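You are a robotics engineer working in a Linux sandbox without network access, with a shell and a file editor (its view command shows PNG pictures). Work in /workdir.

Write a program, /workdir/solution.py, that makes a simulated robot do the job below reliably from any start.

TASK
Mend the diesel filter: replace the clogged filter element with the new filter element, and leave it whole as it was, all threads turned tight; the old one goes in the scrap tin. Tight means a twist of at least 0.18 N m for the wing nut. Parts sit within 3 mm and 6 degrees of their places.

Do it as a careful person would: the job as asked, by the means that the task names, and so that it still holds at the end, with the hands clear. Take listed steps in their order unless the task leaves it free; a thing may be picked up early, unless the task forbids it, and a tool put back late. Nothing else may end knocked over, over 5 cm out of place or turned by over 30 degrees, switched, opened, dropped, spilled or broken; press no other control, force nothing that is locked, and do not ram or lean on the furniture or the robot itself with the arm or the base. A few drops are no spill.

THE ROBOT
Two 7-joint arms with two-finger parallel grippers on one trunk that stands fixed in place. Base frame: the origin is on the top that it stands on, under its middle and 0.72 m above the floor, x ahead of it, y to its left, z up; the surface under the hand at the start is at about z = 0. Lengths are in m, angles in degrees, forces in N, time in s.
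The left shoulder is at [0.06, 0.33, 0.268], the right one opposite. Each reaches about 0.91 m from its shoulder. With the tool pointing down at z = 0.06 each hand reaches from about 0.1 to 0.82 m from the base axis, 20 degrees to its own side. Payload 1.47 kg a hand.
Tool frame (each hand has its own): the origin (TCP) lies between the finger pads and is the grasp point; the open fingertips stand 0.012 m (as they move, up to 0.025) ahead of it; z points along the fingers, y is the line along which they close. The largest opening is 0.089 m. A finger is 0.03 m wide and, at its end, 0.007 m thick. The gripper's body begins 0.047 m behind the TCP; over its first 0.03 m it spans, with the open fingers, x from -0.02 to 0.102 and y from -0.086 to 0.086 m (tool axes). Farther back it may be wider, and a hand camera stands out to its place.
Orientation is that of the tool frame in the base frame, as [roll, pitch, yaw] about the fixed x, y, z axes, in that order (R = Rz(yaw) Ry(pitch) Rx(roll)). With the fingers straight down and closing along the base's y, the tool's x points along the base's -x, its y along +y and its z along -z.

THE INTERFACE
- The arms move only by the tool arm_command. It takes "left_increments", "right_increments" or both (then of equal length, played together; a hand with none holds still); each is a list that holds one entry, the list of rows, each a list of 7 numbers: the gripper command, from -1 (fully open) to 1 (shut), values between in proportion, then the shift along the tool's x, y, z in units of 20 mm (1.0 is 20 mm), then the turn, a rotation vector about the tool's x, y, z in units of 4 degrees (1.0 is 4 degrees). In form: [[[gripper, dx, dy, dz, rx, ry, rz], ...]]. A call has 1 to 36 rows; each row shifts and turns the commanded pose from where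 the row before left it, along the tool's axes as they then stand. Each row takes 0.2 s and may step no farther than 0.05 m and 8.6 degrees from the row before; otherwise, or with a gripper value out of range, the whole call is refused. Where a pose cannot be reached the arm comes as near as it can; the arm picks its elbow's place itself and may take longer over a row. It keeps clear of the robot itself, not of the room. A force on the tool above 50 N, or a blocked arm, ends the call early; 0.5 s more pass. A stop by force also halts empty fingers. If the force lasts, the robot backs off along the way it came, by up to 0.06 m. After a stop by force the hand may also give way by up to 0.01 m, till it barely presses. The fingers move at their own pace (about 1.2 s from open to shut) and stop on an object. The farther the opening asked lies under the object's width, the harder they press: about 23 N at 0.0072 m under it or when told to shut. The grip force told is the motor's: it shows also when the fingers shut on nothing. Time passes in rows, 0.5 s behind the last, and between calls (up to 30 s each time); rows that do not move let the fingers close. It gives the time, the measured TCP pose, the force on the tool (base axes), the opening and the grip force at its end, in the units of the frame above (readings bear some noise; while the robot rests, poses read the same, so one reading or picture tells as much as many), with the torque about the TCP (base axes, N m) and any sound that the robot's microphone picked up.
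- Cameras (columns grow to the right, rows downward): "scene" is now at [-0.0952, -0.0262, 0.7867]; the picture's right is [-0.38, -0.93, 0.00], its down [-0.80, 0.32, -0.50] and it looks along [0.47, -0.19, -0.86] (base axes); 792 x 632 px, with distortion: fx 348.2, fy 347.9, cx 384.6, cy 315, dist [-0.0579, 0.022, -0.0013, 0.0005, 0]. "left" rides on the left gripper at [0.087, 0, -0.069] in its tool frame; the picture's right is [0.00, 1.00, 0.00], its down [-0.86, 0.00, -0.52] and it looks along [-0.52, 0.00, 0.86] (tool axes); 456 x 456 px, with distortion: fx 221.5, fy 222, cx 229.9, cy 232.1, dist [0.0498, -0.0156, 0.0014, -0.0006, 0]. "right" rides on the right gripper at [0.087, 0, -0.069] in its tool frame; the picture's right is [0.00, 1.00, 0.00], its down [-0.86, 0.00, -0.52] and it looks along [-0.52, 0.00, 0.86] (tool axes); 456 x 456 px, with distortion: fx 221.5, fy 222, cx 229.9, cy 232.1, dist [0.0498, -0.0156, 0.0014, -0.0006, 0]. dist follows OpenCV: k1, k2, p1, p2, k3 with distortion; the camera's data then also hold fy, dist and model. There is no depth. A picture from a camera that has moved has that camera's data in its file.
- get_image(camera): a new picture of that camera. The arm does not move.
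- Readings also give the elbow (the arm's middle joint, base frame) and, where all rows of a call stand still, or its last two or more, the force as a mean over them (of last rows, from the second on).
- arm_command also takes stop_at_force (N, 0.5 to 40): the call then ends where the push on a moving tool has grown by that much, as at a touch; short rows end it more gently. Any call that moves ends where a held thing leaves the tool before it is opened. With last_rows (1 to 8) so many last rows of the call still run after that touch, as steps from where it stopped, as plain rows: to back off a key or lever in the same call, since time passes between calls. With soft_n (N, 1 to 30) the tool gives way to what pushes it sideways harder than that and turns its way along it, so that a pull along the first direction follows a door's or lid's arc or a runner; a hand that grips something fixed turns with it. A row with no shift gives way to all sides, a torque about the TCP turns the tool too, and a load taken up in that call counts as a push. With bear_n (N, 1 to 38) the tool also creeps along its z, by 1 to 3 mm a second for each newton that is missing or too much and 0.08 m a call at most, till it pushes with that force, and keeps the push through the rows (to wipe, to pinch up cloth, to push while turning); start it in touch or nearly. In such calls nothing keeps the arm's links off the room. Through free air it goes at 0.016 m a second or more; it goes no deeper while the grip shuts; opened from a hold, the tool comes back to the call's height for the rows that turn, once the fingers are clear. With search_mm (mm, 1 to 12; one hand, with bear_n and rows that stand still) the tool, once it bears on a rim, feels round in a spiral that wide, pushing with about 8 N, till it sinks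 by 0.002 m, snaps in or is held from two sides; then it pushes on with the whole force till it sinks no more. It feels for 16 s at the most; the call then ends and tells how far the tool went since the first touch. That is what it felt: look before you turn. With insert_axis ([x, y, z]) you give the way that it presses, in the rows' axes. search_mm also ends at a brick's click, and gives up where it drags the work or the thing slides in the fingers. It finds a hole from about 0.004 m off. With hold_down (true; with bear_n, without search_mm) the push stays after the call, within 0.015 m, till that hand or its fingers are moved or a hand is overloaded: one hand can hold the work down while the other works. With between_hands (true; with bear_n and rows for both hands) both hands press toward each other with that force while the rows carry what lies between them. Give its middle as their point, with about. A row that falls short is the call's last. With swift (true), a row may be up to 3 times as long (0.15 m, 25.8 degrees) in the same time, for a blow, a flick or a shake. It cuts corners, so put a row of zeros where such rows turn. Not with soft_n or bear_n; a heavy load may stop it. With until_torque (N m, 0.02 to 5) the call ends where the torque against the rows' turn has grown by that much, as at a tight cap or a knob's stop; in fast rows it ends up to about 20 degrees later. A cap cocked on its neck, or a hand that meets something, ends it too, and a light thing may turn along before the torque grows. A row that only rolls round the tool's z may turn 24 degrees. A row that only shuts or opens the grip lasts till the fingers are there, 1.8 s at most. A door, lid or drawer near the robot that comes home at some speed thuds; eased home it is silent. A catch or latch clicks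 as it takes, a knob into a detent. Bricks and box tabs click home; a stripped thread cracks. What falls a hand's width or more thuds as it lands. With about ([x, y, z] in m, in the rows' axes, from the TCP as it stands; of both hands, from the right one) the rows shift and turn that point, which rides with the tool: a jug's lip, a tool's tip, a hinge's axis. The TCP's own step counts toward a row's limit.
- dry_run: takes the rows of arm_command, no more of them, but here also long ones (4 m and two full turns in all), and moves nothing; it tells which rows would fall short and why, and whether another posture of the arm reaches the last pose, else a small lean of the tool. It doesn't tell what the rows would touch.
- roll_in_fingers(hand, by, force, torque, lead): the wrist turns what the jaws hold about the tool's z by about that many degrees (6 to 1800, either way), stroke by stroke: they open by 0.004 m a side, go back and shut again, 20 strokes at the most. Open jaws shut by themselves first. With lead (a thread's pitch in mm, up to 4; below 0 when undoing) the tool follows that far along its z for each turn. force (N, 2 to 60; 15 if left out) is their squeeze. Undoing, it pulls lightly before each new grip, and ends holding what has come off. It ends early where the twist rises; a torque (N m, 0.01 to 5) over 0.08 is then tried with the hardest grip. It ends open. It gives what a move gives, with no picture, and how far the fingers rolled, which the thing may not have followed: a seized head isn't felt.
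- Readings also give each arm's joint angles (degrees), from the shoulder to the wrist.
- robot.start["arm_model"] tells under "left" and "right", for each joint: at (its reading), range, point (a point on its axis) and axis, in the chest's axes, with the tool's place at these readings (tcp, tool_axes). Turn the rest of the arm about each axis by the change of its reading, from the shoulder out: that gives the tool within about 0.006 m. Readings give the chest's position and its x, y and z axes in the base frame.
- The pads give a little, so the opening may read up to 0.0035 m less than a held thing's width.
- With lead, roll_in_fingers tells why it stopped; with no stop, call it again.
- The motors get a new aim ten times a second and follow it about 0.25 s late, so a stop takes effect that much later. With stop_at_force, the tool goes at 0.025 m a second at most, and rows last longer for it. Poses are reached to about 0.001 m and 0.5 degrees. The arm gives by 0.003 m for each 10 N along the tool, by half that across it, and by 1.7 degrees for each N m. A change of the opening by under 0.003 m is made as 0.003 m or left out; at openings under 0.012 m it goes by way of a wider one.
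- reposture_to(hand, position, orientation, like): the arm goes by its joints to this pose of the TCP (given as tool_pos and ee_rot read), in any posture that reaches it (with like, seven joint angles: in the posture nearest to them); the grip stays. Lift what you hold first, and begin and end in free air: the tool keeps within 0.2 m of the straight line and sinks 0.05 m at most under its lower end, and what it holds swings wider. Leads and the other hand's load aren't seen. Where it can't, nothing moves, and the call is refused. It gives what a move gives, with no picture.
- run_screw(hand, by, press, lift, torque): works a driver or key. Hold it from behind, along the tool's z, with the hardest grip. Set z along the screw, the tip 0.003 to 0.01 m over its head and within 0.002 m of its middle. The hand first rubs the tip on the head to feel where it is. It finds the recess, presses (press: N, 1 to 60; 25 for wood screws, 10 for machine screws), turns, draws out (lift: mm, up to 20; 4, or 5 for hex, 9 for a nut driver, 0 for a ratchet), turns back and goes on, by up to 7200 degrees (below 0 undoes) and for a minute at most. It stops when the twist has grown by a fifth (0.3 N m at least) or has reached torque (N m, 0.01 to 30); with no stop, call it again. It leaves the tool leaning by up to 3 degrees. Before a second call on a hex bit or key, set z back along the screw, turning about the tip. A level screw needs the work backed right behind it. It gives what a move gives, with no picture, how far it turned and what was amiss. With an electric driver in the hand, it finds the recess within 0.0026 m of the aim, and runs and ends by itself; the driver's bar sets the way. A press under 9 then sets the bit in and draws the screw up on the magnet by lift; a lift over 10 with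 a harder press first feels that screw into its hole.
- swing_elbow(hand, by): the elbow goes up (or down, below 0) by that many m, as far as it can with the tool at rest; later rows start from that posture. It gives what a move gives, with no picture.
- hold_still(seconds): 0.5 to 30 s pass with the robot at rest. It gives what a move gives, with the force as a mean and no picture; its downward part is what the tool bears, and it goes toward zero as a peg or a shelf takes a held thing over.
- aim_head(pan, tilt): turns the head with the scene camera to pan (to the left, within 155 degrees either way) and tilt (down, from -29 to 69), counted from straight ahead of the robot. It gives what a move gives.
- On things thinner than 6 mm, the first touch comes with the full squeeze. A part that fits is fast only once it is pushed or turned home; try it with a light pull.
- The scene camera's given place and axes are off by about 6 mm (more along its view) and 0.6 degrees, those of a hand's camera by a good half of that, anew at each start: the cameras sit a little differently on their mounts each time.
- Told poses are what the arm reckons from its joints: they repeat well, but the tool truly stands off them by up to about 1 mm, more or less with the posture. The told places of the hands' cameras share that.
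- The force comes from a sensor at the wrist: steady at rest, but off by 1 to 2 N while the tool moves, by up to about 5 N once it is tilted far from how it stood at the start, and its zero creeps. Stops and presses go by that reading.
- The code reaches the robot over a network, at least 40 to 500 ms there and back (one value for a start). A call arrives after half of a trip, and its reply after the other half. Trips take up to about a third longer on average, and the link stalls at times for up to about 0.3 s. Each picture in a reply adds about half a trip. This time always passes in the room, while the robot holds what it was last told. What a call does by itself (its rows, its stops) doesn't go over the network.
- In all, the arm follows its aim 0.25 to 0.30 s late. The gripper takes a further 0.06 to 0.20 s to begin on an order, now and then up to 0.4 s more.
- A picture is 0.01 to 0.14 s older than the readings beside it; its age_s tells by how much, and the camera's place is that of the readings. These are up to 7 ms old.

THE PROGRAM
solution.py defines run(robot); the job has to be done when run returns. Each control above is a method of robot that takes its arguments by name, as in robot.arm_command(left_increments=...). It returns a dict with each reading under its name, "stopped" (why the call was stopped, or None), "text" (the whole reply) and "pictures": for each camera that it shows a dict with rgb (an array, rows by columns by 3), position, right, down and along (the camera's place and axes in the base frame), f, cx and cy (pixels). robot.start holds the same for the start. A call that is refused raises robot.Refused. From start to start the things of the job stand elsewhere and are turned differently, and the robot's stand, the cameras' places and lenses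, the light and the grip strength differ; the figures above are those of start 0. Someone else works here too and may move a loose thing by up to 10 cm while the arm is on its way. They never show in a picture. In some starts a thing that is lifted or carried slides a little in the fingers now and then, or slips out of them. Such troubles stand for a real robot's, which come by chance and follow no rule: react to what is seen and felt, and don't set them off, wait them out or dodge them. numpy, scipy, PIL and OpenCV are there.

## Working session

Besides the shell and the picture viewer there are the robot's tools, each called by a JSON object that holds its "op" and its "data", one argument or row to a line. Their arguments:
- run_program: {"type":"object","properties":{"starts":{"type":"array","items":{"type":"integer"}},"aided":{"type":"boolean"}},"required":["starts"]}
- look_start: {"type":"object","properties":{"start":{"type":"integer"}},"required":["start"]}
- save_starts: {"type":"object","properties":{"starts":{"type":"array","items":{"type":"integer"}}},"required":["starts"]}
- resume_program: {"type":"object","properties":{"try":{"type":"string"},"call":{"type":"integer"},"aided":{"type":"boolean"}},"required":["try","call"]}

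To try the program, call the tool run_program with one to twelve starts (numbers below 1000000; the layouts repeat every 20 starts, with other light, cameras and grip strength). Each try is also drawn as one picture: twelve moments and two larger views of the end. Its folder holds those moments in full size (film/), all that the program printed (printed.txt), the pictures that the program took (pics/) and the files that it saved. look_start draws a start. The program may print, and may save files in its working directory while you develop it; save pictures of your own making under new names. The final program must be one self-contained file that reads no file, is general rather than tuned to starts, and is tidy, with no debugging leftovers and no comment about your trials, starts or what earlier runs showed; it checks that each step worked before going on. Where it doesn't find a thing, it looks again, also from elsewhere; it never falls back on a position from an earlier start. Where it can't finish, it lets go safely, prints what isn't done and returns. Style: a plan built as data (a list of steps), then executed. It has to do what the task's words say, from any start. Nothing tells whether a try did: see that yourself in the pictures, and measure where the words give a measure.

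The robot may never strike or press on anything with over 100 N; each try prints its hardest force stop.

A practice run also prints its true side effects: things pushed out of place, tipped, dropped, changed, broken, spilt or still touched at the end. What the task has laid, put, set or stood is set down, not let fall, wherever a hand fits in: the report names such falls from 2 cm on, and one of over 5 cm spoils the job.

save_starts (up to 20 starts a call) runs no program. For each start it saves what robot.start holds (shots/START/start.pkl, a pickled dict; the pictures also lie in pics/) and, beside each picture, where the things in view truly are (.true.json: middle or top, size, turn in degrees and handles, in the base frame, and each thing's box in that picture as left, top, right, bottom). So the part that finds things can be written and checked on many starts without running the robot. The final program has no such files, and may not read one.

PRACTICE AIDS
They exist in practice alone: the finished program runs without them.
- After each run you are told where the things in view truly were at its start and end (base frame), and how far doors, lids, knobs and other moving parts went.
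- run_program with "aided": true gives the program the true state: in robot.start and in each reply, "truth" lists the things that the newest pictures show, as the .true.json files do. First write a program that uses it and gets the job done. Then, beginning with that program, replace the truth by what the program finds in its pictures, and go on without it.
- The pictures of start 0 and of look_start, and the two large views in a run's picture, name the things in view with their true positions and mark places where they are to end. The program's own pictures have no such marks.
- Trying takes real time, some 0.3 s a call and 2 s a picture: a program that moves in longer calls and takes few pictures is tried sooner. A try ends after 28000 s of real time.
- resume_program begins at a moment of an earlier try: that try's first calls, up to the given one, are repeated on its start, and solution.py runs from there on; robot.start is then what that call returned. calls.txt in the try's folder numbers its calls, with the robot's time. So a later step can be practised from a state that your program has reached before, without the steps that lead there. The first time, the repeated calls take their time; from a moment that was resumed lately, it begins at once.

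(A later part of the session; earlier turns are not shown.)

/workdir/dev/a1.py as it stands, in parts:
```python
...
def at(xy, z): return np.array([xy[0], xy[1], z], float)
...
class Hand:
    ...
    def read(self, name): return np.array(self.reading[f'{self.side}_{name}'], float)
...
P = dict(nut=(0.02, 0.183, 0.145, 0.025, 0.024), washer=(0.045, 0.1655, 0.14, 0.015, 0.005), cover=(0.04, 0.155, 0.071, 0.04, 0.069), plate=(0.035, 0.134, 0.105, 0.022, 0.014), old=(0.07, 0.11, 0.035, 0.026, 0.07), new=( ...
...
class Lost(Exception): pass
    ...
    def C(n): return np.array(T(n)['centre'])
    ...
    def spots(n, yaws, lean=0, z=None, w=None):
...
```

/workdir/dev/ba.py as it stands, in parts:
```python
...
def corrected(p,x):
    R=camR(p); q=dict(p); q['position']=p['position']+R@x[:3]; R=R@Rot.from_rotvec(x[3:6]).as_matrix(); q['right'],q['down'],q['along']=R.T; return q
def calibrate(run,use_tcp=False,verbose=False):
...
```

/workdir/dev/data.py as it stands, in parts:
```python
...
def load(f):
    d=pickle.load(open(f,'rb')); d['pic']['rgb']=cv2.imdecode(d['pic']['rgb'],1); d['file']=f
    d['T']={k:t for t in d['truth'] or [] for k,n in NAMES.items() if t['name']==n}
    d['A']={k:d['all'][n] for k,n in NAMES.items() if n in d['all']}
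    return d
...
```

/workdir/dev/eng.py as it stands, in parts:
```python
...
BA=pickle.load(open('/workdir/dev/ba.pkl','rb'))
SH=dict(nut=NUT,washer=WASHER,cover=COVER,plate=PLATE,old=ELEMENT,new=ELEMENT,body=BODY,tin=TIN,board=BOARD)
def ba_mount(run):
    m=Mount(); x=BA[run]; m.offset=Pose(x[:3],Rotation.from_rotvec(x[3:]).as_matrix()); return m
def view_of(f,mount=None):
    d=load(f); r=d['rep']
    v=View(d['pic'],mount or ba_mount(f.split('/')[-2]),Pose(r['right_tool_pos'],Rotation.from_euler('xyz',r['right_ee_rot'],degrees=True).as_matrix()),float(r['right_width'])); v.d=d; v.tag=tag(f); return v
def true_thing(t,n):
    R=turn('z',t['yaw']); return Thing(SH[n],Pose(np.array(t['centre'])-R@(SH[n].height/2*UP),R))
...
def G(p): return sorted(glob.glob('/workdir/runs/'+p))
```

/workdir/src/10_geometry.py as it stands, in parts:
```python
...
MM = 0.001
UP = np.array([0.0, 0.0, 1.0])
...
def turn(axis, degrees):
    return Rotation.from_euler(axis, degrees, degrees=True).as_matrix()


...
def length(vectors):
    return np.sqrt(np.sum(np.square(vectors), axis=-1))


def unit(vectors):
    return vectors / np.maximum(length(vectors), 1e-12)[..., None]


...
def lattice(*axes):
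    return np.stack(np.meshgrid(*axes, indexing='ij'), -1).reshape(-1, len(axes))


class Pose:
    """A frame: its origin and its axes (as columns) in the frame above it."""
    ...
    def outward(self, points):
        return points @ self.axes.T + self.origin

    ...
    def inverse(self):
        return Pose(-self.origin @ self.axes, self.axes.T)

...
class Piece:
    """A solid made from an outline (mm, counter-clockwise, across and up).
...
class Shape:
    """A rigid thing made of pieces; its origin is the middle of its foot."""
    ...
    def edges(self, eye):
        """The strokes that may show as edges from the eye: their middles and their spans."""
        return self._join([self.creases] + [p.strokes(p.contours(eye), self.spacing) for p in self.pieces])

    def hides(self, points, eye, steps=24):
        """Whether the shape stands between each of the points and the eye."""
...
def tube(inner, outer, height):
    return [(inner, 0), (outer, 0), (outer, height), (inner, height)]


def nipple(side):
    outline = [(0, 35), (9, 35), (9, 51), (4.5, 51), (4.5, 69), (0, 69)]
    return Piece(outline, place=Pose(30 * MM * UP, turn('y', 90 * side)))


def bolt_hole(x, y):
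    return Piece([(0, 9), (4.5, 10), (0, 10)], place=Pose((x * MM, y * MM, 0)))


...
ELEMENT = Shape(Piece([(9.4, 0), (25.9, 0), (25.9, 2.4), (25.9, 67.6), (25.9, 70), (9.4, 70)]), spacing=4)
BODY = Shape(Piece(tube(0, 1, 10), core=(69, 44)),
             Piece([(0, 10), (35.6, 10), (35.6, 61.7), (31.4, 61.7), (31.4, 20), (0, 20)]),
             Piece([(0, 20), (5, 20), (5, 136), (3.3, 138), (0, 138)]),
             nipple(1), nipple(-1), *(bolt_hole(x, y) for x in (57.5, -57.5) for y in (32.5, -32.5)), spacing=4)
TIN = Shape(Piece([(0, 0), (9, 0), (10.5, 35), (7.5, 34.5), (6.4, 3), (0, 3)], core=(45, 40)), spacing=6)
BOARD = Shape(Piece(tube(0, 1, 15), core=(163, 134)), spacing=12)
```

View /tmp/m.png

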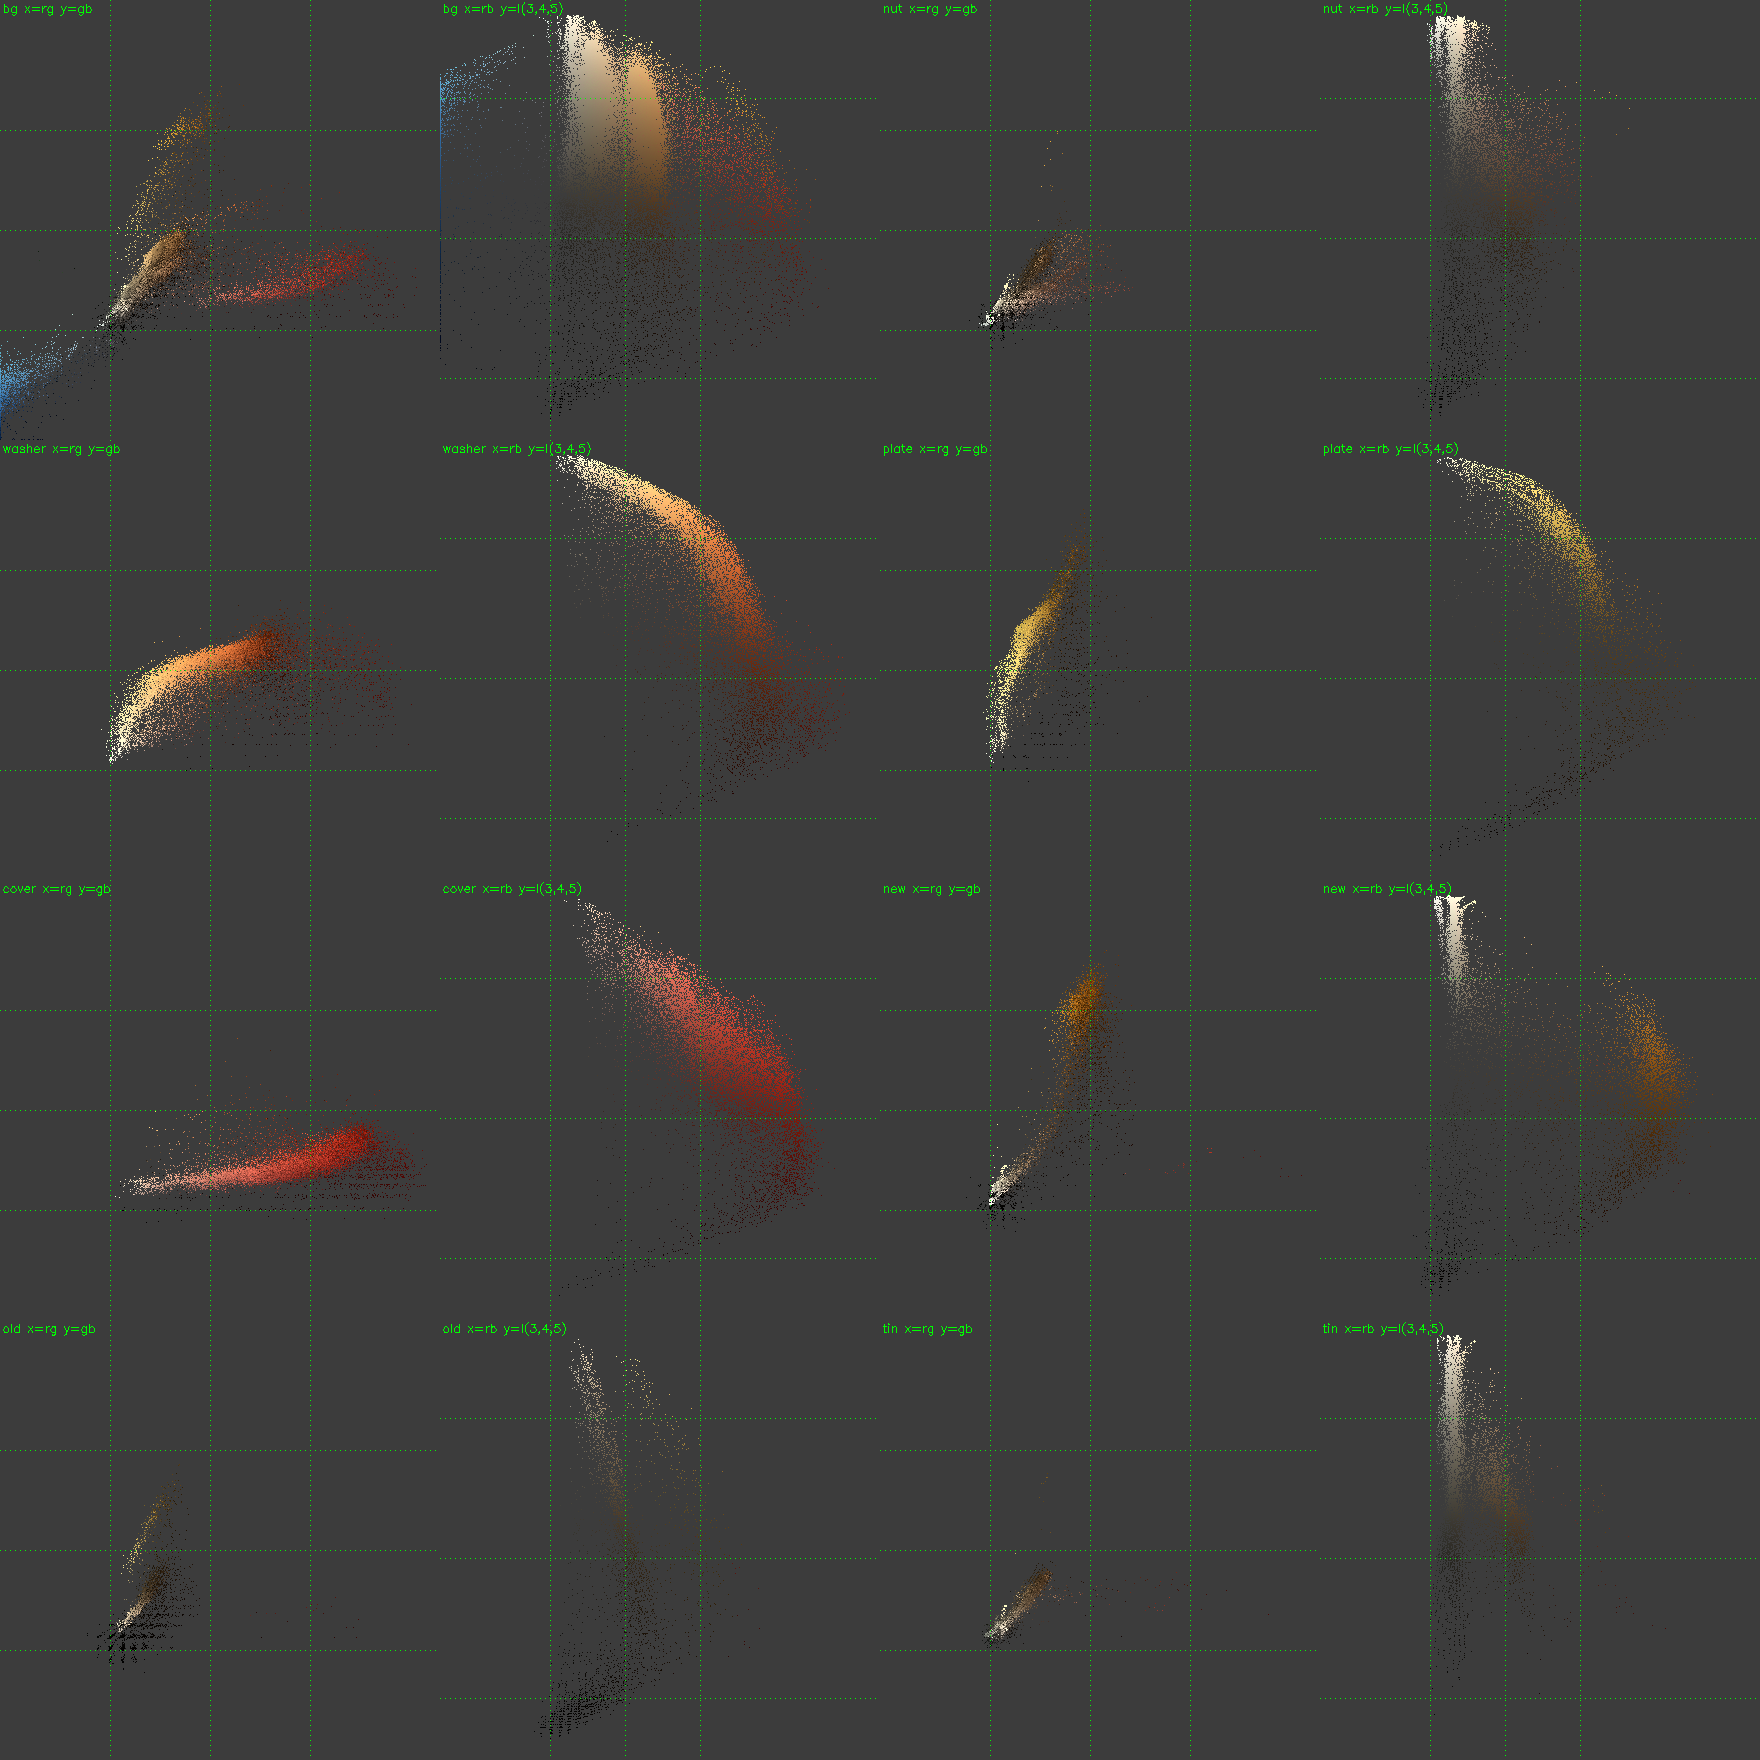

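```bash
cd /workdir; cat > /tmp/v13.py <<'E'
import pickle,numpy as np,cv2
np.set_printoptions(legacy='1.25',suppress=True,linewidth=160)
D=pickle.load(open('/tmp/col.pkl','rb')); runs=sorted({k[0] for k in D})
def lab(n):
    o=[]
    for r in runs:
        if (r,n) in D:
            ref=np.median(D[r,'ref'][:8],0); g=np.array([160,127,93.])/ref; g/=g[1]; o.append((D[r,n]*g).clip(0,255))
    return cv2.cvtColor(np.vstack(o)[None].astype(np.float32)/255,cv2.COLOR_RGB2Lab)[0]
def ramp(n,l):
    out=[]
    for L in (5,15,30,45,60,75,88,97):
        s=l[abs(l[:,0]-L)<4]
        out.append((L,*(np.round(np.median(s[:,1:],0)).astype(int)),*np.round(1.48*np.median(abs(s[:,1:]-np.median(s[:,1:],0)),0)).astype(int),len(s)*100//len(l)) if len(s)>15 else None)
    print(n,out)
for n in ['nut','washer','plate','cover','old','tin']: ramp(n,lab(n))
l=lab('new'); ramp('paper',l[l[:,2]>.6*l[:,0]]); ramp('cap',l[l[:,2]<.3*l[:,0]])
l=lab('bg'); ramp('wood',l[(l[:,2]>16)&(l[:,2]<32)&(l[:,1]<14)]); ramp('stone',l[(abs(l[:,2])<13)&(abs(l[:,1])<10)])
E
python3 /tmp/v13.py
```

```text
nut [(5, 0, 1, 1, 1, 6), (15, 3, 8, 2, 4, 8), (30, 5, 9, 4, 6, 11), (45, 5, 5, 5, 6, 8), (60, 2, 3, 3, 4, 5), (75, 2, 1, 2, 3, 5), (88, 2, 0, 2, 4, 9), (97, 0, 1, 2, 6, 9)]
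washer [(5, 15, 9, 4, 3, 1), (15, 21, 20, 4, 4, 7), (30, 27, 30, 5, 4, 8), (45, 31, 36, 4, 4, 8), (60, 28, 41, 7, 4, 8), (75, 17, 40, 6, 6, 10), (88, 5, 31, 4, 11, 9), (97, -2, 13, 3, 12, 4)]
plate [(5, 4, 6, 2, 4, 5), (15, 8, 19, 3, 4, 4), (30, 8, 31, 3, 4, 5), (45, 7, 38, 2, 3, 7), (60, 5, 44, 3, 4, 10), (75, 0, 47, 3, 4, 12), (88, -3, 40, 2, 12, 8), (97, -7, 28, 4, 19, 7)]
cover [(5, 17, 7, 9, 5, 2), (15, 30, 20, 3, 4, 5), (30, 39, 28, 5, 6, 21), (45, 44, 28, 8, 8, 17), (60, 39, 24, 11, 8, 7), (75, 18, 13, 10, 8, 0), (88, 10, 8, 3, 2, 0), (97, 6, 5, 2, 2, 0)]
old [(5, 1, 2, 1, 1, 21), (15, 3, 10, 1, 2, 10), (30, 3, 11, 1, 2, 7), (45, 4, 11, 1, 3, 4), (60, 3, 10, 1, 5, 2), (75, 2, 9, 1, 5, 2), (88, 2, 7, 1, 4, 1), (97, 0, 4, 3, 3, 0)]
tin [(5, 0, 1, 1, 1, 1), (15, 1, 2, 1, 2, 8), (30, 2, 7, 3, 8, 18), (45, 1, 2, 1, 3, 10), (60, 1, 0, 1, 3, 6), (75, 1, 0, 1, 2, 6), (88, 1, 0, 1, 3, 3), (97, 1, 0, 2, 3, 2)]
paper [(5, 6, 7, 3, 4, 6), (15, 11, 20, 3, 4, 13), (30, 14, 34, 3, 3, 21), (45, 18, 44, 2, 2, 14), (60, 17, 53, 3, 2, 2), None, None, None]
cap [(5, 0, 0, 0, 1, 4), (15, 1, 1, 1, 1, 1), (30, 2, 3, 1, 4, 2), (45, 2, 5, 1, 4, 3), (60, 1, 2, 1, 3, 9), (75, 1, 1, 1, 2, 11), (88, 1, 0, 1, 2, 14), (97, 0, 0, 2, 2, 23)]
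wood [None, (15, 10, 19, 3, 3, 0), (30, 8, 18, 1, 2, 5), (45, 9, 22, 2, 2, 21), (60, 9, 25, 2, 2, 22), (75, 8, 27, 2, 3, 4), (88, 6, 25, 2, 8, 0), None]
stone [(5, 1, 2, 2, 3, 2), (15, 2, 5, 2, 6, 3), (30, 2, 5, 2, 5, 7), (45, 3, 7, 1, 3, 11), (60, 3, 8, 1, 3, 16), (75, 3, 8, 1, 3, 9), (88, 2, 3, 1, 7, 3), (97, 1, 0, 2, 2, 1)]
```

```bash
cd /workdir; cat > src/20_vision.py <<'E'


# ---------------------------------------------------------------- vision

# Each material's colour (a, b of CIELAB) at these lightnesses.
LIGHTNESS = (5, 15, 30, 45, 60, 75, 88, 97)
MATERIALS = {
    'steel': [(0, 0), (1, 2), (2, 3), (2, 3), (1, 1), (1, 1), (1, 0), (0, 0)],
    'copper': [(15, 9), (21, 20), (27, 30), (31, 36), (28, 41), (17, 40), (5, 31), (-2, 13)],
    'brass': [(4, 6), (8, 19), (8, 31), (7, 38), (5, 44), (0, 47), (-3, 40), (-7, 24)],
    'paint': [(17, 7), (30, 20), (39, 28), (44, 28), (37, 22), (24, 14), (12, 8), (6, 5)],
    'paper': [(6, 7), (11, 20), (14, 34), (18, 44), (17, 53), (12, 58), (4, 55), (-4, 40)],
    'soot': [(1, 2), (2, 7), (3, 9), (4, 11), (3, 10), (2, 9), (2, 7), (0, 4)],
    'wood': [(3, 6), (7, 14), (8, 18), (9, 22), (9, 25), (8, 25), (6, 20), (2, 10)],
    'stone': [(1, 2), (2, 5), (2, 6), (3, 7), (3, 8), (3, 8), (2, 5), (1, 2)],
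}
WOOD_RGB = np.array([160, 127, 93])

# A finger's thickness (second column) by the distance behind its tip.
FINGER = np.array([(0, 7), (18, 7), (19, 13), (41, 13), (43, 18), (49, 20), (62, 32), (68, 48)]) * MM


def fingertip(opening):
    """How far the fingertips stand ahead of the grasp point."""
    return float(np.interp(opening, [0.03, 0.04, 0.05, 0.06, 0.075, 0.089], [0.025, 0.024, 0.0228, 0.021, 0.017, 0.012]))


@dataclass
class Thing:
    shape: Shape
    pose: Pose

    @property
    def middle(self):
        return self.pose.outward(self.shape.middle)

    @property
    def points(self):
        return self.pose.outward(self.shape.hull)

    def distance(self, points):
        return self.shape.distance(self.pose.inward(points))

    def nudged(self, step):
        """Shifted by step[:3] and turned about its middle by step[3:]."""
        pivot = Pose(self.shape.middle)
        return Thing(self.shape, (self.pose @ pivot).nudged(np.asarray(step, float)) @ pivot.inverse())


def centred(shape, middle, axes):
    return Thing(shape, Pose(middle - axes @ shape.middle, axes))


class Mount:
    """What is known of a hand's camera beyond what its pictures tell."""

    def __init__(self):
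        self.offset = Pose()        # its true frame in its told frame
        self.bias = np.zeros(3)     # how far its told places stand off the told places of the tool
        self.seat = None            # its told frame in the tool's frame
        self.gain = np.ones(3)      # takes out its colour cast


class View:
    """A picture from a hand's camera, with the pose and the opening of that hand."""

    def __init__(self, picture, mount, tool, opening):
        left, _, right = np.linalg.svd(np.array([picture[k] for k in ('right', 'down', 'along')], float).T)
        self.told, self.told_tool = Pose(picture['position'], left @ right), tool
        self.mount, self.opening, self.rgb = mount, opening, np.asarray(picture['rgb'])
        self.lens = np.array([[picture['f'], 0, picture['cx']], [0, picture['fy'], picture['cy']], [0, 0, 1]], float)
        self.distortion = np.array(picture['dist'], float)
        self.size = np.array(self.rgb.shape[1::-1])
        self.tints = {}

    @property
    def camera(self):
        return Pose(-self.mount.bias) @ self.told @ self.mount.offset

    @property
    def tool(self):
        """The tool's pose; the camera's told place is steadier than the tool's own reading."""
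        return Pose(-self.mount.bias) @ self.told @ self.mount.seat.inverse() if self.mount.seat else self.told_tool

    def project(self, points):
        local = self.camera.inward(points)
        flat = np.clip(local[..., :2] / np.maximum(local[..., 2:], 1e-3), -1.3, 1.3)
        (x, y), (k1, k2, p1, p2, k3) = np.moveaxis(flat, -1, 0), self.distortion
        r2 = x * x + y * y
        swell = 1 + r2 * (k1 + r2 * (k2 + r2 * k3))
        bent = np.stack([x * swell + 2 * p1 * x * y + p2 * (r2 + 2 * x * x),
                         y * swell + 2 * p2 * x * y + p1 * (r2 + 2 * y * y)], -1)
        return bent * np.diag(self.lens)[:2] + self.lens[:2, 2]

    def meet(self, pixel, z):
        """Where the ray through the pixel reaches the height z."""
        x, y = cv2.undistortPoints(np.array([[pixel]], float), self.lens, self.distortion).ravel()
        ray = self.camera.axes @ [x, y, 1]
        return self.camera.origin + ray * (z - self.camera.origin[2]) / min(ray[2], -1e-3)

    @cached_property
    def lab(self):
        balanced = np.clip(self.rgb * self.mount.gain / 255, 0, 1).astype(np.float32)
        return cv2.cvtColor(cv2.GaussianBlur(balanced, (0, 0), 0.6), cv2.COLOR_RGB2Lab)

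    @cached_property
    def hand(self):
        """1 where the picture shows a finger, 2 where it shows the gripper's body or is at its border."""
        mask, tip, gap = np.zeros(self.size[::-1], np.uint8), fingertip(self.opening), self.opening / 2
        for side in (1, -1):
            for pair in zip(FINGER, FINGER[1:]):
                corners = [(x, side * y, tip - back + 0.5 * MM) for back, thickness in pair
                           for x in (-0.015, 0.015) for y in (gap - 0.5 * MM, gap + thickness + MM)]
                outline = np.rint(self.project(self.tool.outward(np.array(corners)))).astype(np.int32)
                cv2.fillConvexPoly(mask, cv2.convexHull(outline), 1)
        mask[round(0.84 * self.size[1]):] = mask[:3] = mask[:, :3] = mask[:, -3:] = 2
        return mask

    @cached_property
    def grain(self):
        """For each pixel, how plain an edge runs there (size) and across which direction (half the angle)."""
        dx, dy = (cv2.Scharr(self.lab, -1, *order) / 32 for order in ((1, 0), (0, 1)))
        tensor = np.dstack([np.sum(dx * dx - dy * dy, -1), np.sum(2 * dx * dy, -1)])
        size = length(tensor)
        around = cv2.GaussianBlur(np.sqrt(size), (0, 0), 2.5) ** 2
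        tensor *= ((self.hand == 0) / (size + 0.7 * around + 3))[..., None]
        return cv2.GaussianBlur(tensor.astype(np.float32), (0, 0), 0.9).view(np.complex64)[..., 0]

    def likeness(self, material):
        light, colour = self.lab[..., 0], self.lab[..., 1:]
        usual = np.dstack([np.interp(light, LIGHTNESS, channel) for channel in np.transpose(MATERIALS[material])])
        return np.exp(-0.5 * (length(colour - usual) / (4 + 0.14 * length(usual))) ** 2)

    def tint(self, materials):
        """For each pixel, from -1 to 1, how much more it looks like one of the materials than like the bench."""
        if materials not in self.tints:
            own, bench = (np.max([self.likeness(m) for m in group], 0) for group in (materials, ('wood', 'stone')))
            dark = np.clip((38 - self.lab[..., 0]) / 16, 0, 1) if 'soot' in materials else 0
            self.tints[materials] = ((own - bench * (1 - dark) - 0.3 * (1 - own)) * (self.hand == 0)).astype(np.float32)
        return self.tints[materials]

    def sample(self, image, pixels):
        column, row = np.moveaxis(np.clip(np.rint(pixels).astype(int), 0, self.size - 1), -1, 0)
        return image[row, column]

    def shows(self, points, things=(), steps=24):
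        """Whether each point is in the picture, and not behind the hand or one of the things."""
        cover = self.sample(self.hand, self.project(points))
        between = np.abs(self.tool.inward(points)[:, 1]) < self.opening / 2 - 1.5 * MM
        seen, eye = (cover == 0) | (cover == 1) & between, self.camera.origin
        for thing in things:
            seen[seen] = ~thing.shape.hides(thing.pose.inward(points[seen]), thing.pose.inward(eye), steps)
        return seen

    def trace(self, thing, others=(), steps=48):
        """The thing's edges that should show: their middles and spans in its own frame."""
        middles, spans = thing.shape.edges(thing.pose.inward(self.camera.origin))
        seen = self.shows(thing.pose.outward(middles), (thing, *others), steps)
        return middles[seen], spans[seen]

    def draw(self, pose, middles, spans):
        """Strokes as the picture should show them: their pixels, unit normals and lengths."""
        first, last = self.project(pose.outward(np.array([middles - spans / 2, middles + spans / 2])))
        along = last - first
        return (first + last) / 2, unit(along)[:, ::-1] * [1, -1], np.minimum(length(along), 6)

    def probe(self, pixels, normals, spread):
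        """Looks across each stroke for an edge: how far off it lies, and how plain it is (0 to 1)."""
        if not len(pixels):
            return np.zeros(0), np.zeros(0)
        across = np.arange(-np.ceil(2.5 * spread) - 1, np.ceil(2.5 * spread) + 1.25, 0.5)
        line = pixels[:, None] + across[:, None] * normals[:, None]
        along = (normals[:, ::-1] * [1, -1])[:, None]
        left, middle, right = (cv2.remap(self.lab, (line + side * along).astype(np.float32), None, cv2.INTER_CUBIC)
                               for side in (-1, 0, 1))
        colours = (left + middle + right) / 3
        slope = length(colours[:, 2:] - colours[:, :-2])
        drift = length(right - left)[:, 2:-2] / 2
        before, peak, after = slope[:, :-2], slope[:, 1:-1], slope[:, 2:]
        plain = peak ** 2 / (peak ** 2 + 2.0 ** 2 + 3 * drift ** 2) * ((peak >= before) & (peak > after))
        offsets = across[2:-2] + 0.25 * (after - before) / np.maximum(2 * peak - before - after, 1e-6) * (plain > 0)
        best = np.argmax(plain * peak ** 0.3 * np.exp(-0.5 * (offsets / spread) ** 2), axis=1)[:, None]
        return np.take_along_axis(offsets, best, 1)[:, 0], np.take_along_axis(plain, best, 1)[:, 0]

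    def pull(self, points, normals):
        """How many pixels each point moves along its normal for each metre that it moves in the base frame."""
        camera = self.camera
        local = camera.inward(points)
        inward = -np.sum(normals * local[:, :2], -1) / local[:, 2]
        return (np.c_[normals, inward] * self.lens[0, 0] / local[:, 2:]) @ camera.axes.T

    def sweep(self, image, anchors, offsets, weights):
        """For each anchor pixel, the weighted sum of the image at the offsets from it."""
        width, height = self.size
        anchors, offsets = np.rint(anchors).astype(np.int32), np.rint(offsets).astype(np.int32)
        columns = np.clip(anchors[:, :1] + offsets[:, 0], 0, width - 1)
        rows = np.clip(anchors[:, 1:] + offsets[:, 1], 0, height - 1)
        return (image.ravel()[rows * width + columns] @ weights.astype(image.dtype)).real

    def match(self, anchors, offsets, normals, lengths):
        """How well the picture's edges agree with strokes that are laid at the offsets from each anchor."""
        return self.sweep(self.grain, anchors, offsets, lengths * (normals[:, 0] - 1j * normals[:, 1]) ** 2)

    def slip(self, drawings, radius):
        """The shift of the drawn strokes, within the radius, that fits the picture best."""
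        pixels, normals, lengths = (np.concatenate(column) for column in zip(*drawings))
        shifts = lattice(*[np.arange(-radius, radius + 1)] * 2)
        return shifts[np.argmax(self.match(shifts, pixels, normals, lengths) - 0.002 * lengths.sum() * length(shifts))]


def adjust(things, slacks, views, others=(), mount=None, spreads=(2.5, 2, 1.5, 1.2, 1, 0.8), slip=0):
    """Moves the things onto the edges in the views, and with them the camera's mount, if it is given.

    A slack holds the doubt in a thing's pose: m along and radians about the base axes.
    With slip, the drawing may at first be off by that many pixels in each view.
    """
    things = list(things)
    firmness = 1 / np.square(np.concatenate([*slacks, [0.005] * 3 + [0.01] * 3]))
    total = np.zeros(len(firmness))
    for number, spread in enumerate(spreads):
        if number % 3 == 0:
            traces = [[view.trace(t, [o for o in (*things, *others) if o is not t]) for t in things] for view in views]
        normal, drive = np.diag(firmness), -firmness * total
        for view, strokes in zip(views, traces):
            camera = view.camera
            drawings = [view.draw(thing.pose, *own) for thing, own in zip(things, strokes)]
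            shift = view.slip(drawings, slip) if slip and number < 2 else np.zeros(2)
            for index, (pixels, normals, lengths) in enumerate(drawings):
                offsets, plain = view.probe(pixels + shift, normals, spread)
                weights = lengths / 6 * plain / (spread ** 2 + 2 * offsets ** 2)
                points = things[index].pose.outward(strokes[index][0])
                pulls, rows = view.pull(points, normals), np.zeros((len(points), len(total)))
                rows[:, 6 * index:6 * index + 6] = np.c_[pulls, np.cross(points - things[index].middle, pulls)]
                if mount:
                    rows[:, -6:] = -np.c_[pulls @ camera.axes, np.cross(points - camera.origin, pulls) @ camera.axes]
                normal += rows.T @ (rows * weights[:, None])
                drive += rows.T @ ((offsets + normals @ shift) * weights)
        step = np.linalg.solve(normal, drive)
        total += step
        things = [thing.nudged(own) for thing, own in zip(things, step.reshape(-1, 6))]
        if mount:
            mount.offset = mount.offset @ Pose().nudged(step[-6:])
    return things


@dataclass
class Sighting:
    """A thing as it was fitted to some views, and how well they bear it out."""
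    thing: Thing
    edges: float     # the share of its edges that show where they should
    colour: float    # the mean tint of its faces
    extent: float    # the length of those edges, in pixels

    @property
    def score(self):
        return (self.edges + 0.25 * self.colour - 0.3) * np.sqrt(self.extent)


def judge(thing, materials, views, others=()):
    found, extent, tints = 0.0, 1e-6, [0.0]
    skin, normals = thing.pose.outward(thing.shape.skin), thing.shape.normals @ thing.pose.axes.T
    for view in views:
        pixels, across, lengths = view.draw(thing.pose, *view.trace(thing, others))
        offsets, plain = view.probe(pixels, across, 1.0)
        found, extent = found + np.sum(lengths * plain * np.exp(-0.5 * (offsets / 0.9) ** 2)), extent + lengths.sum()
        facing = skin[np.sum(normals * unit(view.camera.origin - skin), -1) > 0.3]
        tints += list(view.sample(view.tint(materials), view.project(facing[view.shows(facing, (thing, *others))])))
    return Sighting(thing, found / extent, float(np.mean(tints)), extent)


def scan(shape, materials, views, spots, attitudes, floors, keep=6):
    """Tries the shape at all spots, in all attitudes, resting on each floor; gives the best few that differ."""
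    tiles = np.unique(np.floor((spots - spots.min(0)) / 0.062), axis=0, return_inverse=True)[1].ravel()
    found = []
    for axes in attitudes:
        rest = -np.min((shape.hull - shape.middle) @ axes[2])
        for tile in range(tiles.max() + 1):
            middles = np.vstack([np.c_[spots[tiles == tile], np.full(np.sum(tiles == tile), z + rest)] for z in floors])
            thing = centred(shape, middles.mean(0), axes)
            skin, normals = thing.pose.outward(shape.skin), shape.normals @ axes.T
            total, extent = np.zeros(len(middles)), 1e-6
            for view in views:
                anchors, anchor = view.project(middles), view.project(thing.middle)
                if np.any(np.abs(anchor / view.size - 0.5) > 0.6):
                    continue
                eye = thing.pose.inward(view.camera.origin)
                strokes = np.array(shape.edges(eye))
                strokes = strokes[:, ::1 + strokes.shape[1] // 250]
                pixels, across, lengths = view.draw(thing.pose, *strokes[:, ~shape.hides(strokes[0], eye, 10)])
                facing = skin[np.sum(normals * unit(view.camera.origin - skin), -1) > 0.3]
                facing = view.project(facing[::1 + len(facing) // 30]) - anchor
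                total += view.match(anchors, pixels - anchor, across, lengths)
                total += view.sweep(view.tint(materials), anchors, facing, np.full(len(facing), 0.25 * lengths.sum() / max(len(facing), 1)))
                extent += lengths.sum()
            best = np.argmax(total)
            found.append((total[best] / np.sqrt(extent) - 0.1 * np.sqrt(extent), centred(shape, middles[best], axes)))
    chosen = []
    for _, thing in sorted(found, key=lambda entry: -entry[0]):
        if len(chosen) < keep and all(apart(thing, other) > 0.3 * shape.reach for other in chosen):
            chosen.append(thing)
    return chosen


def apart(thing, other):
    """How far the first thing's surface strays from that of the second."""
    return float(np.max(np.abs(other.distance(thing.points[::3]))))


def calibrate(mount, views, things, slacks):
    """Finds how the camera sits on its hand, from views of upright things all round; gives their poses too."""
    rows = np.vstack([np.c_[view.told_tool.axes, np.eye(3)[:, :2]] for view in views])
    gaps = np.concatenate([view.told.origin - view.told_tool.origin for view in views])
    fitted = np.linalg.lstsq(rows, gaps, rcond=None)[0]
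    turns = Rotation.from_matrix([view.told_tool.axes.T @ view.told.axes for view in views])
    mount.seat, mount.bias = Pose(fitted[:3], turns.mean().as_matrix()), at(fitted[3:], 0)
    things = adjust(things, slacks, views, mount=mount, spreads=(2.5, 2.5, 2), slip=14)
    return adjust(things, slacks, views, mount=mount, spreads=(2, 1.5, 1.2, 1, 0.8, 0.8))
E
cat > /tmp/t1.py <<'E'
exec(open('/workdir/dev/eng.py').read())
rng=np.random.default_rng(0); out={}
for run in BA:
    m=Mount(); V=[view_of(f,m) for f in G(run+'/*_cal.pk')]; A=V[-1].d['A']; t0=time.time()
    e=np.r_[rng.normal(0,.004,2),0,0,0,0]; names=['body','cover','washer','nut','board']
    T=[true_thing(A[n],n) for n in names]; T0=[t.nudged(e) for t in T]
    S=[np.array([.02,.02,.0005,.001,.001,.1])]*5
    R=calibrate(m,V,T0,S); out[run]=m
    x=np.r_[m.offset.origin,Rotation.from_matrix(m.offset.axes).as_rotvec()]; d=x-BA[run]
    print(run[-8:],np.round(d[:3]*1e3,1),np.round(np.degrees(d[3:]),2),'body',np.round((R[0].pose.origin-T[0].pose.origin)*1e3,1),'rel',[list(np.round((r.pose.origin-R[0].pose.origin-t.pose.origin+T[0].pose.origin)*1e3,1)) for r,t in zip(R[1:4],T[1:4])],'%.2f'%judge(R[0],('steel',),V,R[1:]).edges,'%.1fs'%(time.time()-t0))
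pickle.dump({k:(m.offset.origin,m.offset.axes,m.bias,m.seat.origin,m.seat.axes) for k,m in out.items()},open('/workdir/dev/mounts.pkl','wb'))
E
time python3 /tmp/t1.py
```

```text
0_start1 [-0.3  0.3 -0.9] [-0.01  0.11 -0.22] body [ 0.6 -0.   1.1] rel [[-0.1, 0.3, -1.4], [0.2, 0.3, -1.5], [-0.1, 0.2, -0.6]] 0.65 4.5s
0_start2 [-0.5  0.3 -1.4] [-0.05  0.12 -0.12] body [-0.2 -0.   1. ] rel [[-0.0, 0.1, -1.2], [0.2, 0.1, -1.1], [0.0, 0.0, -0.4]] 0.69 4.5s
_start23 [-0.1  0.1 -0.3] [-0.01  0.02 -0.04] body [-0.3  0.3  0.6] rel [[-0.2, -0.1, -1.1], [-0.9, -0.4, -0.2], [-0.1, -0.2, -0.6]] 0.59 3.4s
_start25 [ 0.5  0.6 -0.5] [ 0.09 -0.03 -0.1 ] body [-0.  -0.4  0.8] rel [[0.0, 0.3, -1.2], [-0.3, 0.3, -0.1], [0.0, 0.3, -0.7]] 0.65 3.7s
_start30 [-0.2  0.2 -0.5] [-0.04 -0.02  0.17] body [-0.6  0.7  0.7] rel [[-0.0, -0.1, -1.2], [-0.3, -0.3, 0.3], [0.1, -0.3, -0.7]] 0.60 3.6s
_start36 [ 0. -0. -0.] [-0.01 -0.   -0.03] body [0.6 0.7 0.5] rel [[-0.1, -0.2, -1.2], [-0.4, -0.2, 0.1], [-0.0, -0.2, -0.7]] 0.64 3.4s
_start38 [-0.4  0.5 -0.5] [ 0.02  0.1  -0.13] body [-0.2 -0.1  0.9] rel [[-0.0, 0.0, -1.2], [-1.0, -0.2, -0.5], [0.0, -0.0, -0.7]] 0.57 3.2s
_start41 [ 0.6 -0.7  0.4] [-0.08  0.04 -0.32] body [ 0.4 -0.6  0.6] rel [[-0.2, 0.2, -1.1], [-0.9, 0.1, 0.1], [-0.3, 0.3, -0.4]] 0.58 4.1s
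_start40 [ 0.  -0.1 -1.1] [-0.07  0.05 -0.18] body [ 1.5 -0.5  0.9] rel [[-0.2, 0.1, -1.2], [-1.0, 0.1, -0.5], [-0.3, 0.1, -0.6]] 0.63 4.8s
_start42 [-0.3  0.2 -0.6] [-0.01  0.07 -0.08] body [-0.3 -0.2  1. ] rel [[-0.0, 0.2, -1.4], [-0.3, 0.3, 0.0], [0.0, 0.2, -0.8]] 0.64 3.6s
_start47 [-0.   0.4 -1.5] [-0.06  0.   -0.04] body [0.3 0.  1.3] rel [[-0.1, 0.1, -1.2], [-0.3, 0.1, 0.0], [-0.1, 0.0, -0.5]] 0.64 3.6s
_start48 [-0.   0.3 -0.7] [0.   0.01 0.03] body [-0.  -0.4  0.8] rel [[-0.2, 0.1, -1.1], [-0.6, 0.1, -0.1], [-0.1, 0.1, -0.4]] 0.62 3.5s
_start49 [-0.3  0.8 -1.5] [-0.02  0.1  -0.18] body [0.5 0.1 1.3] rel [[-0.1, 0.3, -0.7], [0.2, 0.3, -1.0], [-0.2, 0.1, -0.4]] 0.59 3.8s
_start51 [-0.1  0.1 -0.7] [-0.04  0.04 -0.07] body [-0.4 -1.   0.8] rel [[-0.1, 0.2, -1.3], [-0.3, 0.3, -0.0], [0.1, 0.3, -0.7]] 0.63 4.2s
_start52 [-0.1  0.4  0. ] [ 0.04  0.07 -0.19] body [-0.6 -0.   0.7] rel [[0.0, 0.1, -1.1], [-0.7, -0.1, -0.3], [0.2, 0.1, -0.7]] 0.58 4.0s
_start53 [-0.2  0.4 -0.8] [-0.    0.1  -0.18] body [-0.6  0.   1.1] rel [[0.1, 0.2, -1.4], [-0.5, 0.2, -0.7], [0.2, 0.3, -0.8]] 0.64 4.4s
_start54 [ 0.2 -0.  -0.4] [-0.03 -0.02 -0.01] body [-0.1 -1.1  0.6] rel [[-0.2, 0.2, -1.0], [-0.3, 0.3, 0.6], [-0.0, 0.4, -0.6]] 0.57 4.8s
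_start55 [-0.1 -0.3  0.3] [-0.03  0.03 -0.08] body [ 0.7 -0.3  0.4] rel [[-0.1, 0.0, -1.3], [-0.5, -0.1, 0.0], [-0.1, -0.0, -0.7]] 0.66 4.0s
_start57 [-0.   0.2 -0.7] [-0.   -0.04  0.06] body [ 0.7 -0.1  0.5] rel [[-0.2, -0.1, -1.2], [-0.4, -0.1, 0.2], [-0.2, -0.1, -0.4]] 0.65 4.0s
_start59 [ 0.3  0.  -1.2] [-0.08 -0.02 -0.06] body [ 0.7 -1.2  1.4] rel [[-0.2, 0.5, -1.1], [0.5, 0.6, -1.0], [-0.2, 0.6, -0.6]] 0.59 3.8s
real	1m20.939s
user	1m31.595s
sys	0m2.630s
```

```bash
cd /workdir; cat >> dev/eng.py <<'E'
def cal_mount(run):
    a=pickle.load(open('/workdir/dev/mounts.pkl','rb'))[run]; m=Mount(); m.offset=Pose(a[0],a[1]); m.bias=a[2]; m.seat=Pose(a[3],a[4]); m.gain=a[5] if len(a)>5 else np.ones(3); return m
E
cat > /tmp/t2.py <<'E'
exec(open('/workdir/dev/eng.py').read())
from collections import defaultdict
out=defaultdict(list)
for run in list(BA)[:12]:
    m=ba_mount(run); V=[view_of(f,m) for f in G(run+'/*_cal.pk')]; A=V[-1].d['A']
    T=[true_thing(A[n],n) for n in ['body','cover','washer','nut','board']]; S=np.array([.003,.003,.003,.001,.001,.001])
    c=adjust([T[1]],[S],V,T[2:4],spreads=(1.5,1,.8))[0]; d=c.pose.origin-T[1].pose.origin; out['cover'].append(d); T=[t.nudged(np.r_[d[:2],0,0,0,0]) for t in T]
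    for k in (2,3,4): out[k].append(adjust([T[k]],[S],V,[t for t in T if t is not T[k]],spreads=(1.5,1,.8))[0].pose.origin-T[k].pose.origin)
    for i,p in enumerate(BODY.pieces):
        t=Thing(Shape(p,spacing=3),T[0].pose); r=adjust([t],[S],V,T[:4],spreads=(1.5,1,.8))[0]; out['p%d'%i].append((r.pose.origin-t.pose.origin)@t.pose.axes)
for k,a in out.items(): print(k,np.round(np.mean(a,0)*1e3,2),np.round(np.std(a,0)*1e3,2))
E
time python3 /tmp/t2.py
```

```text
cover [-0.02  0.03 -0.59] [0.42 0.42 0.33]
2 [-0.16  0.01  0.35] [0.14 0.07 0.4 ]
3 [-0.01 -0.02 -0.06] [0.1  0.09 0.34]
4 [ 0.05 -0.36 -1.94] [0.25 0.17 0.41]
p0 [-0.02  0.06  1.7 ] [0.14 0.17 0.35]
p1 [ 0.05  0.21 -0.05] [0.09 0.18 0.76]
p2 [-0.06  0.31 -0.1 ] [0.08 0.19 0.37]
p3 [-1.27  0.05 -1.62] [0.18 0.24 0.46]
p4 [ 1.18  0.04 -1.6 ] [0.12 0.17 0.43]
p5 [-0.41 -0.2   1.58] [0.15 0.17 0.38]
p6 [-0.51  0.72  1.48] [0.16 0.22 0.36]
p7 [ 0.52 -0.22  1.38] [0.09 0.18 0.47]
p8 [0.42 0.65 1.69] [0.14 0.15 0.27]
real	0m17.706s
user	0m17.444s
sys	0m0.385s
```

```bash
cd /workdir; python3 - <<'E'
s=open('src/10_geometry.py').read()
s=s.replace("[(0, 35), (9, 35), (9, 51), (4.5, 51), (4.5, 69), (0, 69)]","[(0, 35), (9, 35), (9, 50), (4.5, 50), (4.5, 68), (0, 68)]").replace("Pose(30 * MM * UP","Pose(29 * MM * UP")
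s=s.replace("[(0, 9), (4.5, 10), (0, 10)]","[(0, 11), (4.5, 12), (0, 12)]").replace("tube(0, 1, 10), core=(69, 44)","tube(0, 1, 12), core=(69, 44)").replace("[(0, 10), (35.6, 10), (35.6, 61.7), (31.4, 61.7)","[(0, 12), (35.7, 12), (35.7, 62), (31.4, 62)").replace("(57.5, -57.5) for y in (32.5, -32.5)","(57, -57) for y in (32, -32)")
open('src/10_geometry.py','w').write(s)
E
python3 /tmp/t2.py
cat > /tmp/t3.py <<'E'
exec(open('/workdir/dev/eng.py').read())
for core in [(163,134),(162,134),(163,133),(162,133),(162.5,133.5)]:
  B=Shape(Piece(tube(0,1,15),core=core),spacing=12); o=[]
  for run in list(BA)[:6]:
    m=ba_mount(run); V=[view_of(f,m) for f in G(run+'/*_cal.pk')+G(run+'/00*survey*.pk')]; A=V[-1].d['A']
    T=[true_thing(A[n],n) for n in ['body','cover','tin','board']]; t=Thing(B,T[3].pose); r=adjust([t],[np.array([.003,.003,.003,.001,.001,.001])],V,T[:3])[0]; o.append([*(r.pose.origin-t.pose.origin)*1e3,judge(r,('wood',),V,T[:3]).edges])
  print(core,np.round(np.mean(o,0),2))
print(A['board'],A['body'])
E
python3 /tmp/t3.py
```

```text
cover [-0.02  0.03 -0.59] [0.42 0.42 0.33]
2 [-0.16  0.01  0.35] [0.14 0.07 0.4 ]
3 [-0.01 -0.02 -0.06] [0.1  0.09 0.34]
4 [ 0.05 -0.36 -1.94] [0.25 0.17 0.41]
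p0 [-0.01  0.06 -0.07] [0.13 0.2  0.33]
p1 [ 0.05  0.21 -1.2 ] [0.1  0.17 0.8 ]
p2 [-0.06  0.31 -0.1 ] [0.08 0.19 0.37]
p3 [-0.39  0.15 -0.93] [0.18 0.25 0.44]
p4 [ 0.38  0.04 -0.67] [0.12 0.16 0.43]
p5 [-0.07  0.26  0.14] [0.11 0.18 0.26]
p6 [-0.17  0.2   0.11] [0.17 0.26 0.3 ]
p7 [ 0.1   0.21 -0.13] [0.13 0.14 0.26]
p8 [-0.03  0.16  0.01] [0.13 0.15 0.27]
(163, 134) [ 0.12 -0.07 -2.33  0.77]
(162, 134) [-0.02  0.6  -1.47  0.76]
(163, 133) [ 0.34 -0.15 -1.29  0.73]
(162, 133) [ 0.23  0.54 -0.41  0.77]
(162.5, 133.5) [ 0.2   0.25 -1.38  0.79]
{'name': 'filter board', 'centre': [0.3, 0.016, 0.008], 'size': [0.328, 0.27, 0.015], 'yaw': -90.0, 'tilt': 0, 'foot_top_z': [0.0, 0.015]} {'name': 'filter body', 'centre': [0.3, 0.091, 0.084], 'size': [0.14, 0.09, 0.138], 'yaw': -90.0, 'tilt': 0, 'foot_top_z': [0.015, 0.153]}
```

```bash
cd /workdir; sed -i 's/Pose(29 \* MM \* UP/Pose(28.5 * MM * UP/; s/core=(163, 134)/core=(162.5, 133.5)/' src/10_geometry.py; cat > /tmp/t1.py <<'E'
exec(open('/workdir/dev/eng.py').read())
rng=np.random.default_rng(0); out={}; DD=[]
for run in BA:
    m=Mount(); V=[view_of(f,m) for f in G(run+'/*_cal.pk')]; A=V[-1].d['A']; t0=time.time()
    e=np.r_[rng.normal(0,.004,2),0,0,0,0]; names=['body','cover','nut','board']
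    T=[true_thing(A[n],n) for n in names]; T[1]=T[1].nudged([0,0,-.001,0,0,0]); T0=[t.nudged(e) for t in T]
    S=[np.array([.02,.02,.0004,.001,.001,.1])]*3+[np.array([.02,.02,.003,.001,.001,.1])]
    R=calibrate(m,V,T0,S); out[run]=m
    b=R[3]; P=b.pose.outward(np.c_[lattice(np.linspace(-.15,.15,16),np.linspace(-.12,.12,14)),np.full(224,.0151)])
    g=WOOD_RGB/np.median(np.vstack([v.sample(v.rgb,v.project(P[v.shows(P,R[:2])])) for v in V]),0); m.gain=g/g[1]
    x=np.r_[m.offset.origin,Rotation.from_matrix(m.offset.axes).as_rotvec()]; d=x-BA[run]
    DD.append(np.r_[d[:3]*1e3,np.degrees(d[3:]),(R[0].pose.origin-T[0].pose.origin)*1e3,np.ravel([(r.pose.origin-R[0].pose.origin-t.pose.origin+T[0].pose.origin)*1e3 for r,t in zip(R[1:3],T[1:3])])])
print(np.round(np.mean(DD,0),2)); print(np.round(np.std(DD,0),2))
pickle.dump({k:(m.offset.origin,m.offset.axes,m.bias,m.seat.origin,m.seat.axes,m.gain) for k,m in out.items()},open('/workdir/dev/mounts.pkl','wb'))
E
time python3 /tmp/t1.py
cat >> dev/eng.py <<'E'
MAT=dict(nut=('steel',),washer=('copper',),cover=('paint',),plate=('brass',),old=('soot',),new=('paper','steel'),tin=('steel',),body=('steel',))
E
cat > /tmp/t4.py <<'E'
exec(open('/workdir/dev/eng.py').read())
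ims=[]
for run in BA:
    m=cal_mount(run); V=[view_of(f,m) for f in G(run+'/00[0-4]*survey*.pk')][-4:]; C=[view_of(f,m) for f in G(run+'/*_cal.pk')]; A=C[-1].d['A']; F=np.array(A['body']['centre']); V+=[C[0],C[3]]
    oth=[true_thing(A[k],k) for k in ['body','cover']]
    for n in ['tin','new']:
        t0=time.time(); st=.005
        spots=lattice(np.arange(max(.08,F[0]-.25),F[0]+.3,st),np.arange(F[1]-.33,F[1]+.2,st))
        att=[turn('z',a) for a in range(0,180,10)] if n=='tin' else [np.eye(3)]+[turn('z',a)@turn('y',90) for a in range(0,180,15)]
        c=scan(SH[n],MAT[n],V,spots,att,(0,.015),4); t1=time.time()
        S=[judge(adjust([t],[np.array([.005,.005,.004,.1,.1,.2])],V,oth)[0],MAT[n],V,oth) for t in c]; s=max(S,key=lambda s:s.score)
        print(run[-4:],n,'err',np.round((s.thing.middle-A[n]['centre'])*1e3),'tilt',round(s.thing.pose.tilt),A[n]['tilt'],[(round(x.edges,2),round(x.colour,2),round(x.score,1),round(length(x.thing.middle-s.thing.middle)*1e3)) for x in S],'%.0f+%.0fs'%(t1-t0,time.time()-t1),flush=True)
    if len(sys.argv)>1: break
E
time python3 /tmp/t4.py 1
```

```text
[-0.04 -0.05 -0.49 -0.08  0.04 -0.09  0.18 -0.15  0.14 -0.13  0.05  0.28 -0.09  0.07 -0.06]
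[0.27 0.31 0.5  0.05 0.05 0.1  0.56 0.48 0.35 0.1  0.09 0.15 0.14 0.17 0.15]
art1 tin err [-2.  2.  4.] tilt 3 12 [(0.48, 0.06, 8.6, 0), (0.32, -0.1, -0.2, 103), (0.32, -0.83, -9.8, 254), (0.34, 0.02, 2.1, 20)] 21+1s
art1 new err [-0. -0.  0.] tilt 92 90 [(0.62, 0.36, 13.6, 0), (0.28, 0.1, 0.2, 17), (0.34, 0.24, 3.5, 21), (0.29, 0.22, 1.3, 19)] 16+1s
real	1m8.226s
user	1m20.497s
sys	0m2.166s

real	0m39.847s
user	1m16.149s
sys	0m0.145s
```

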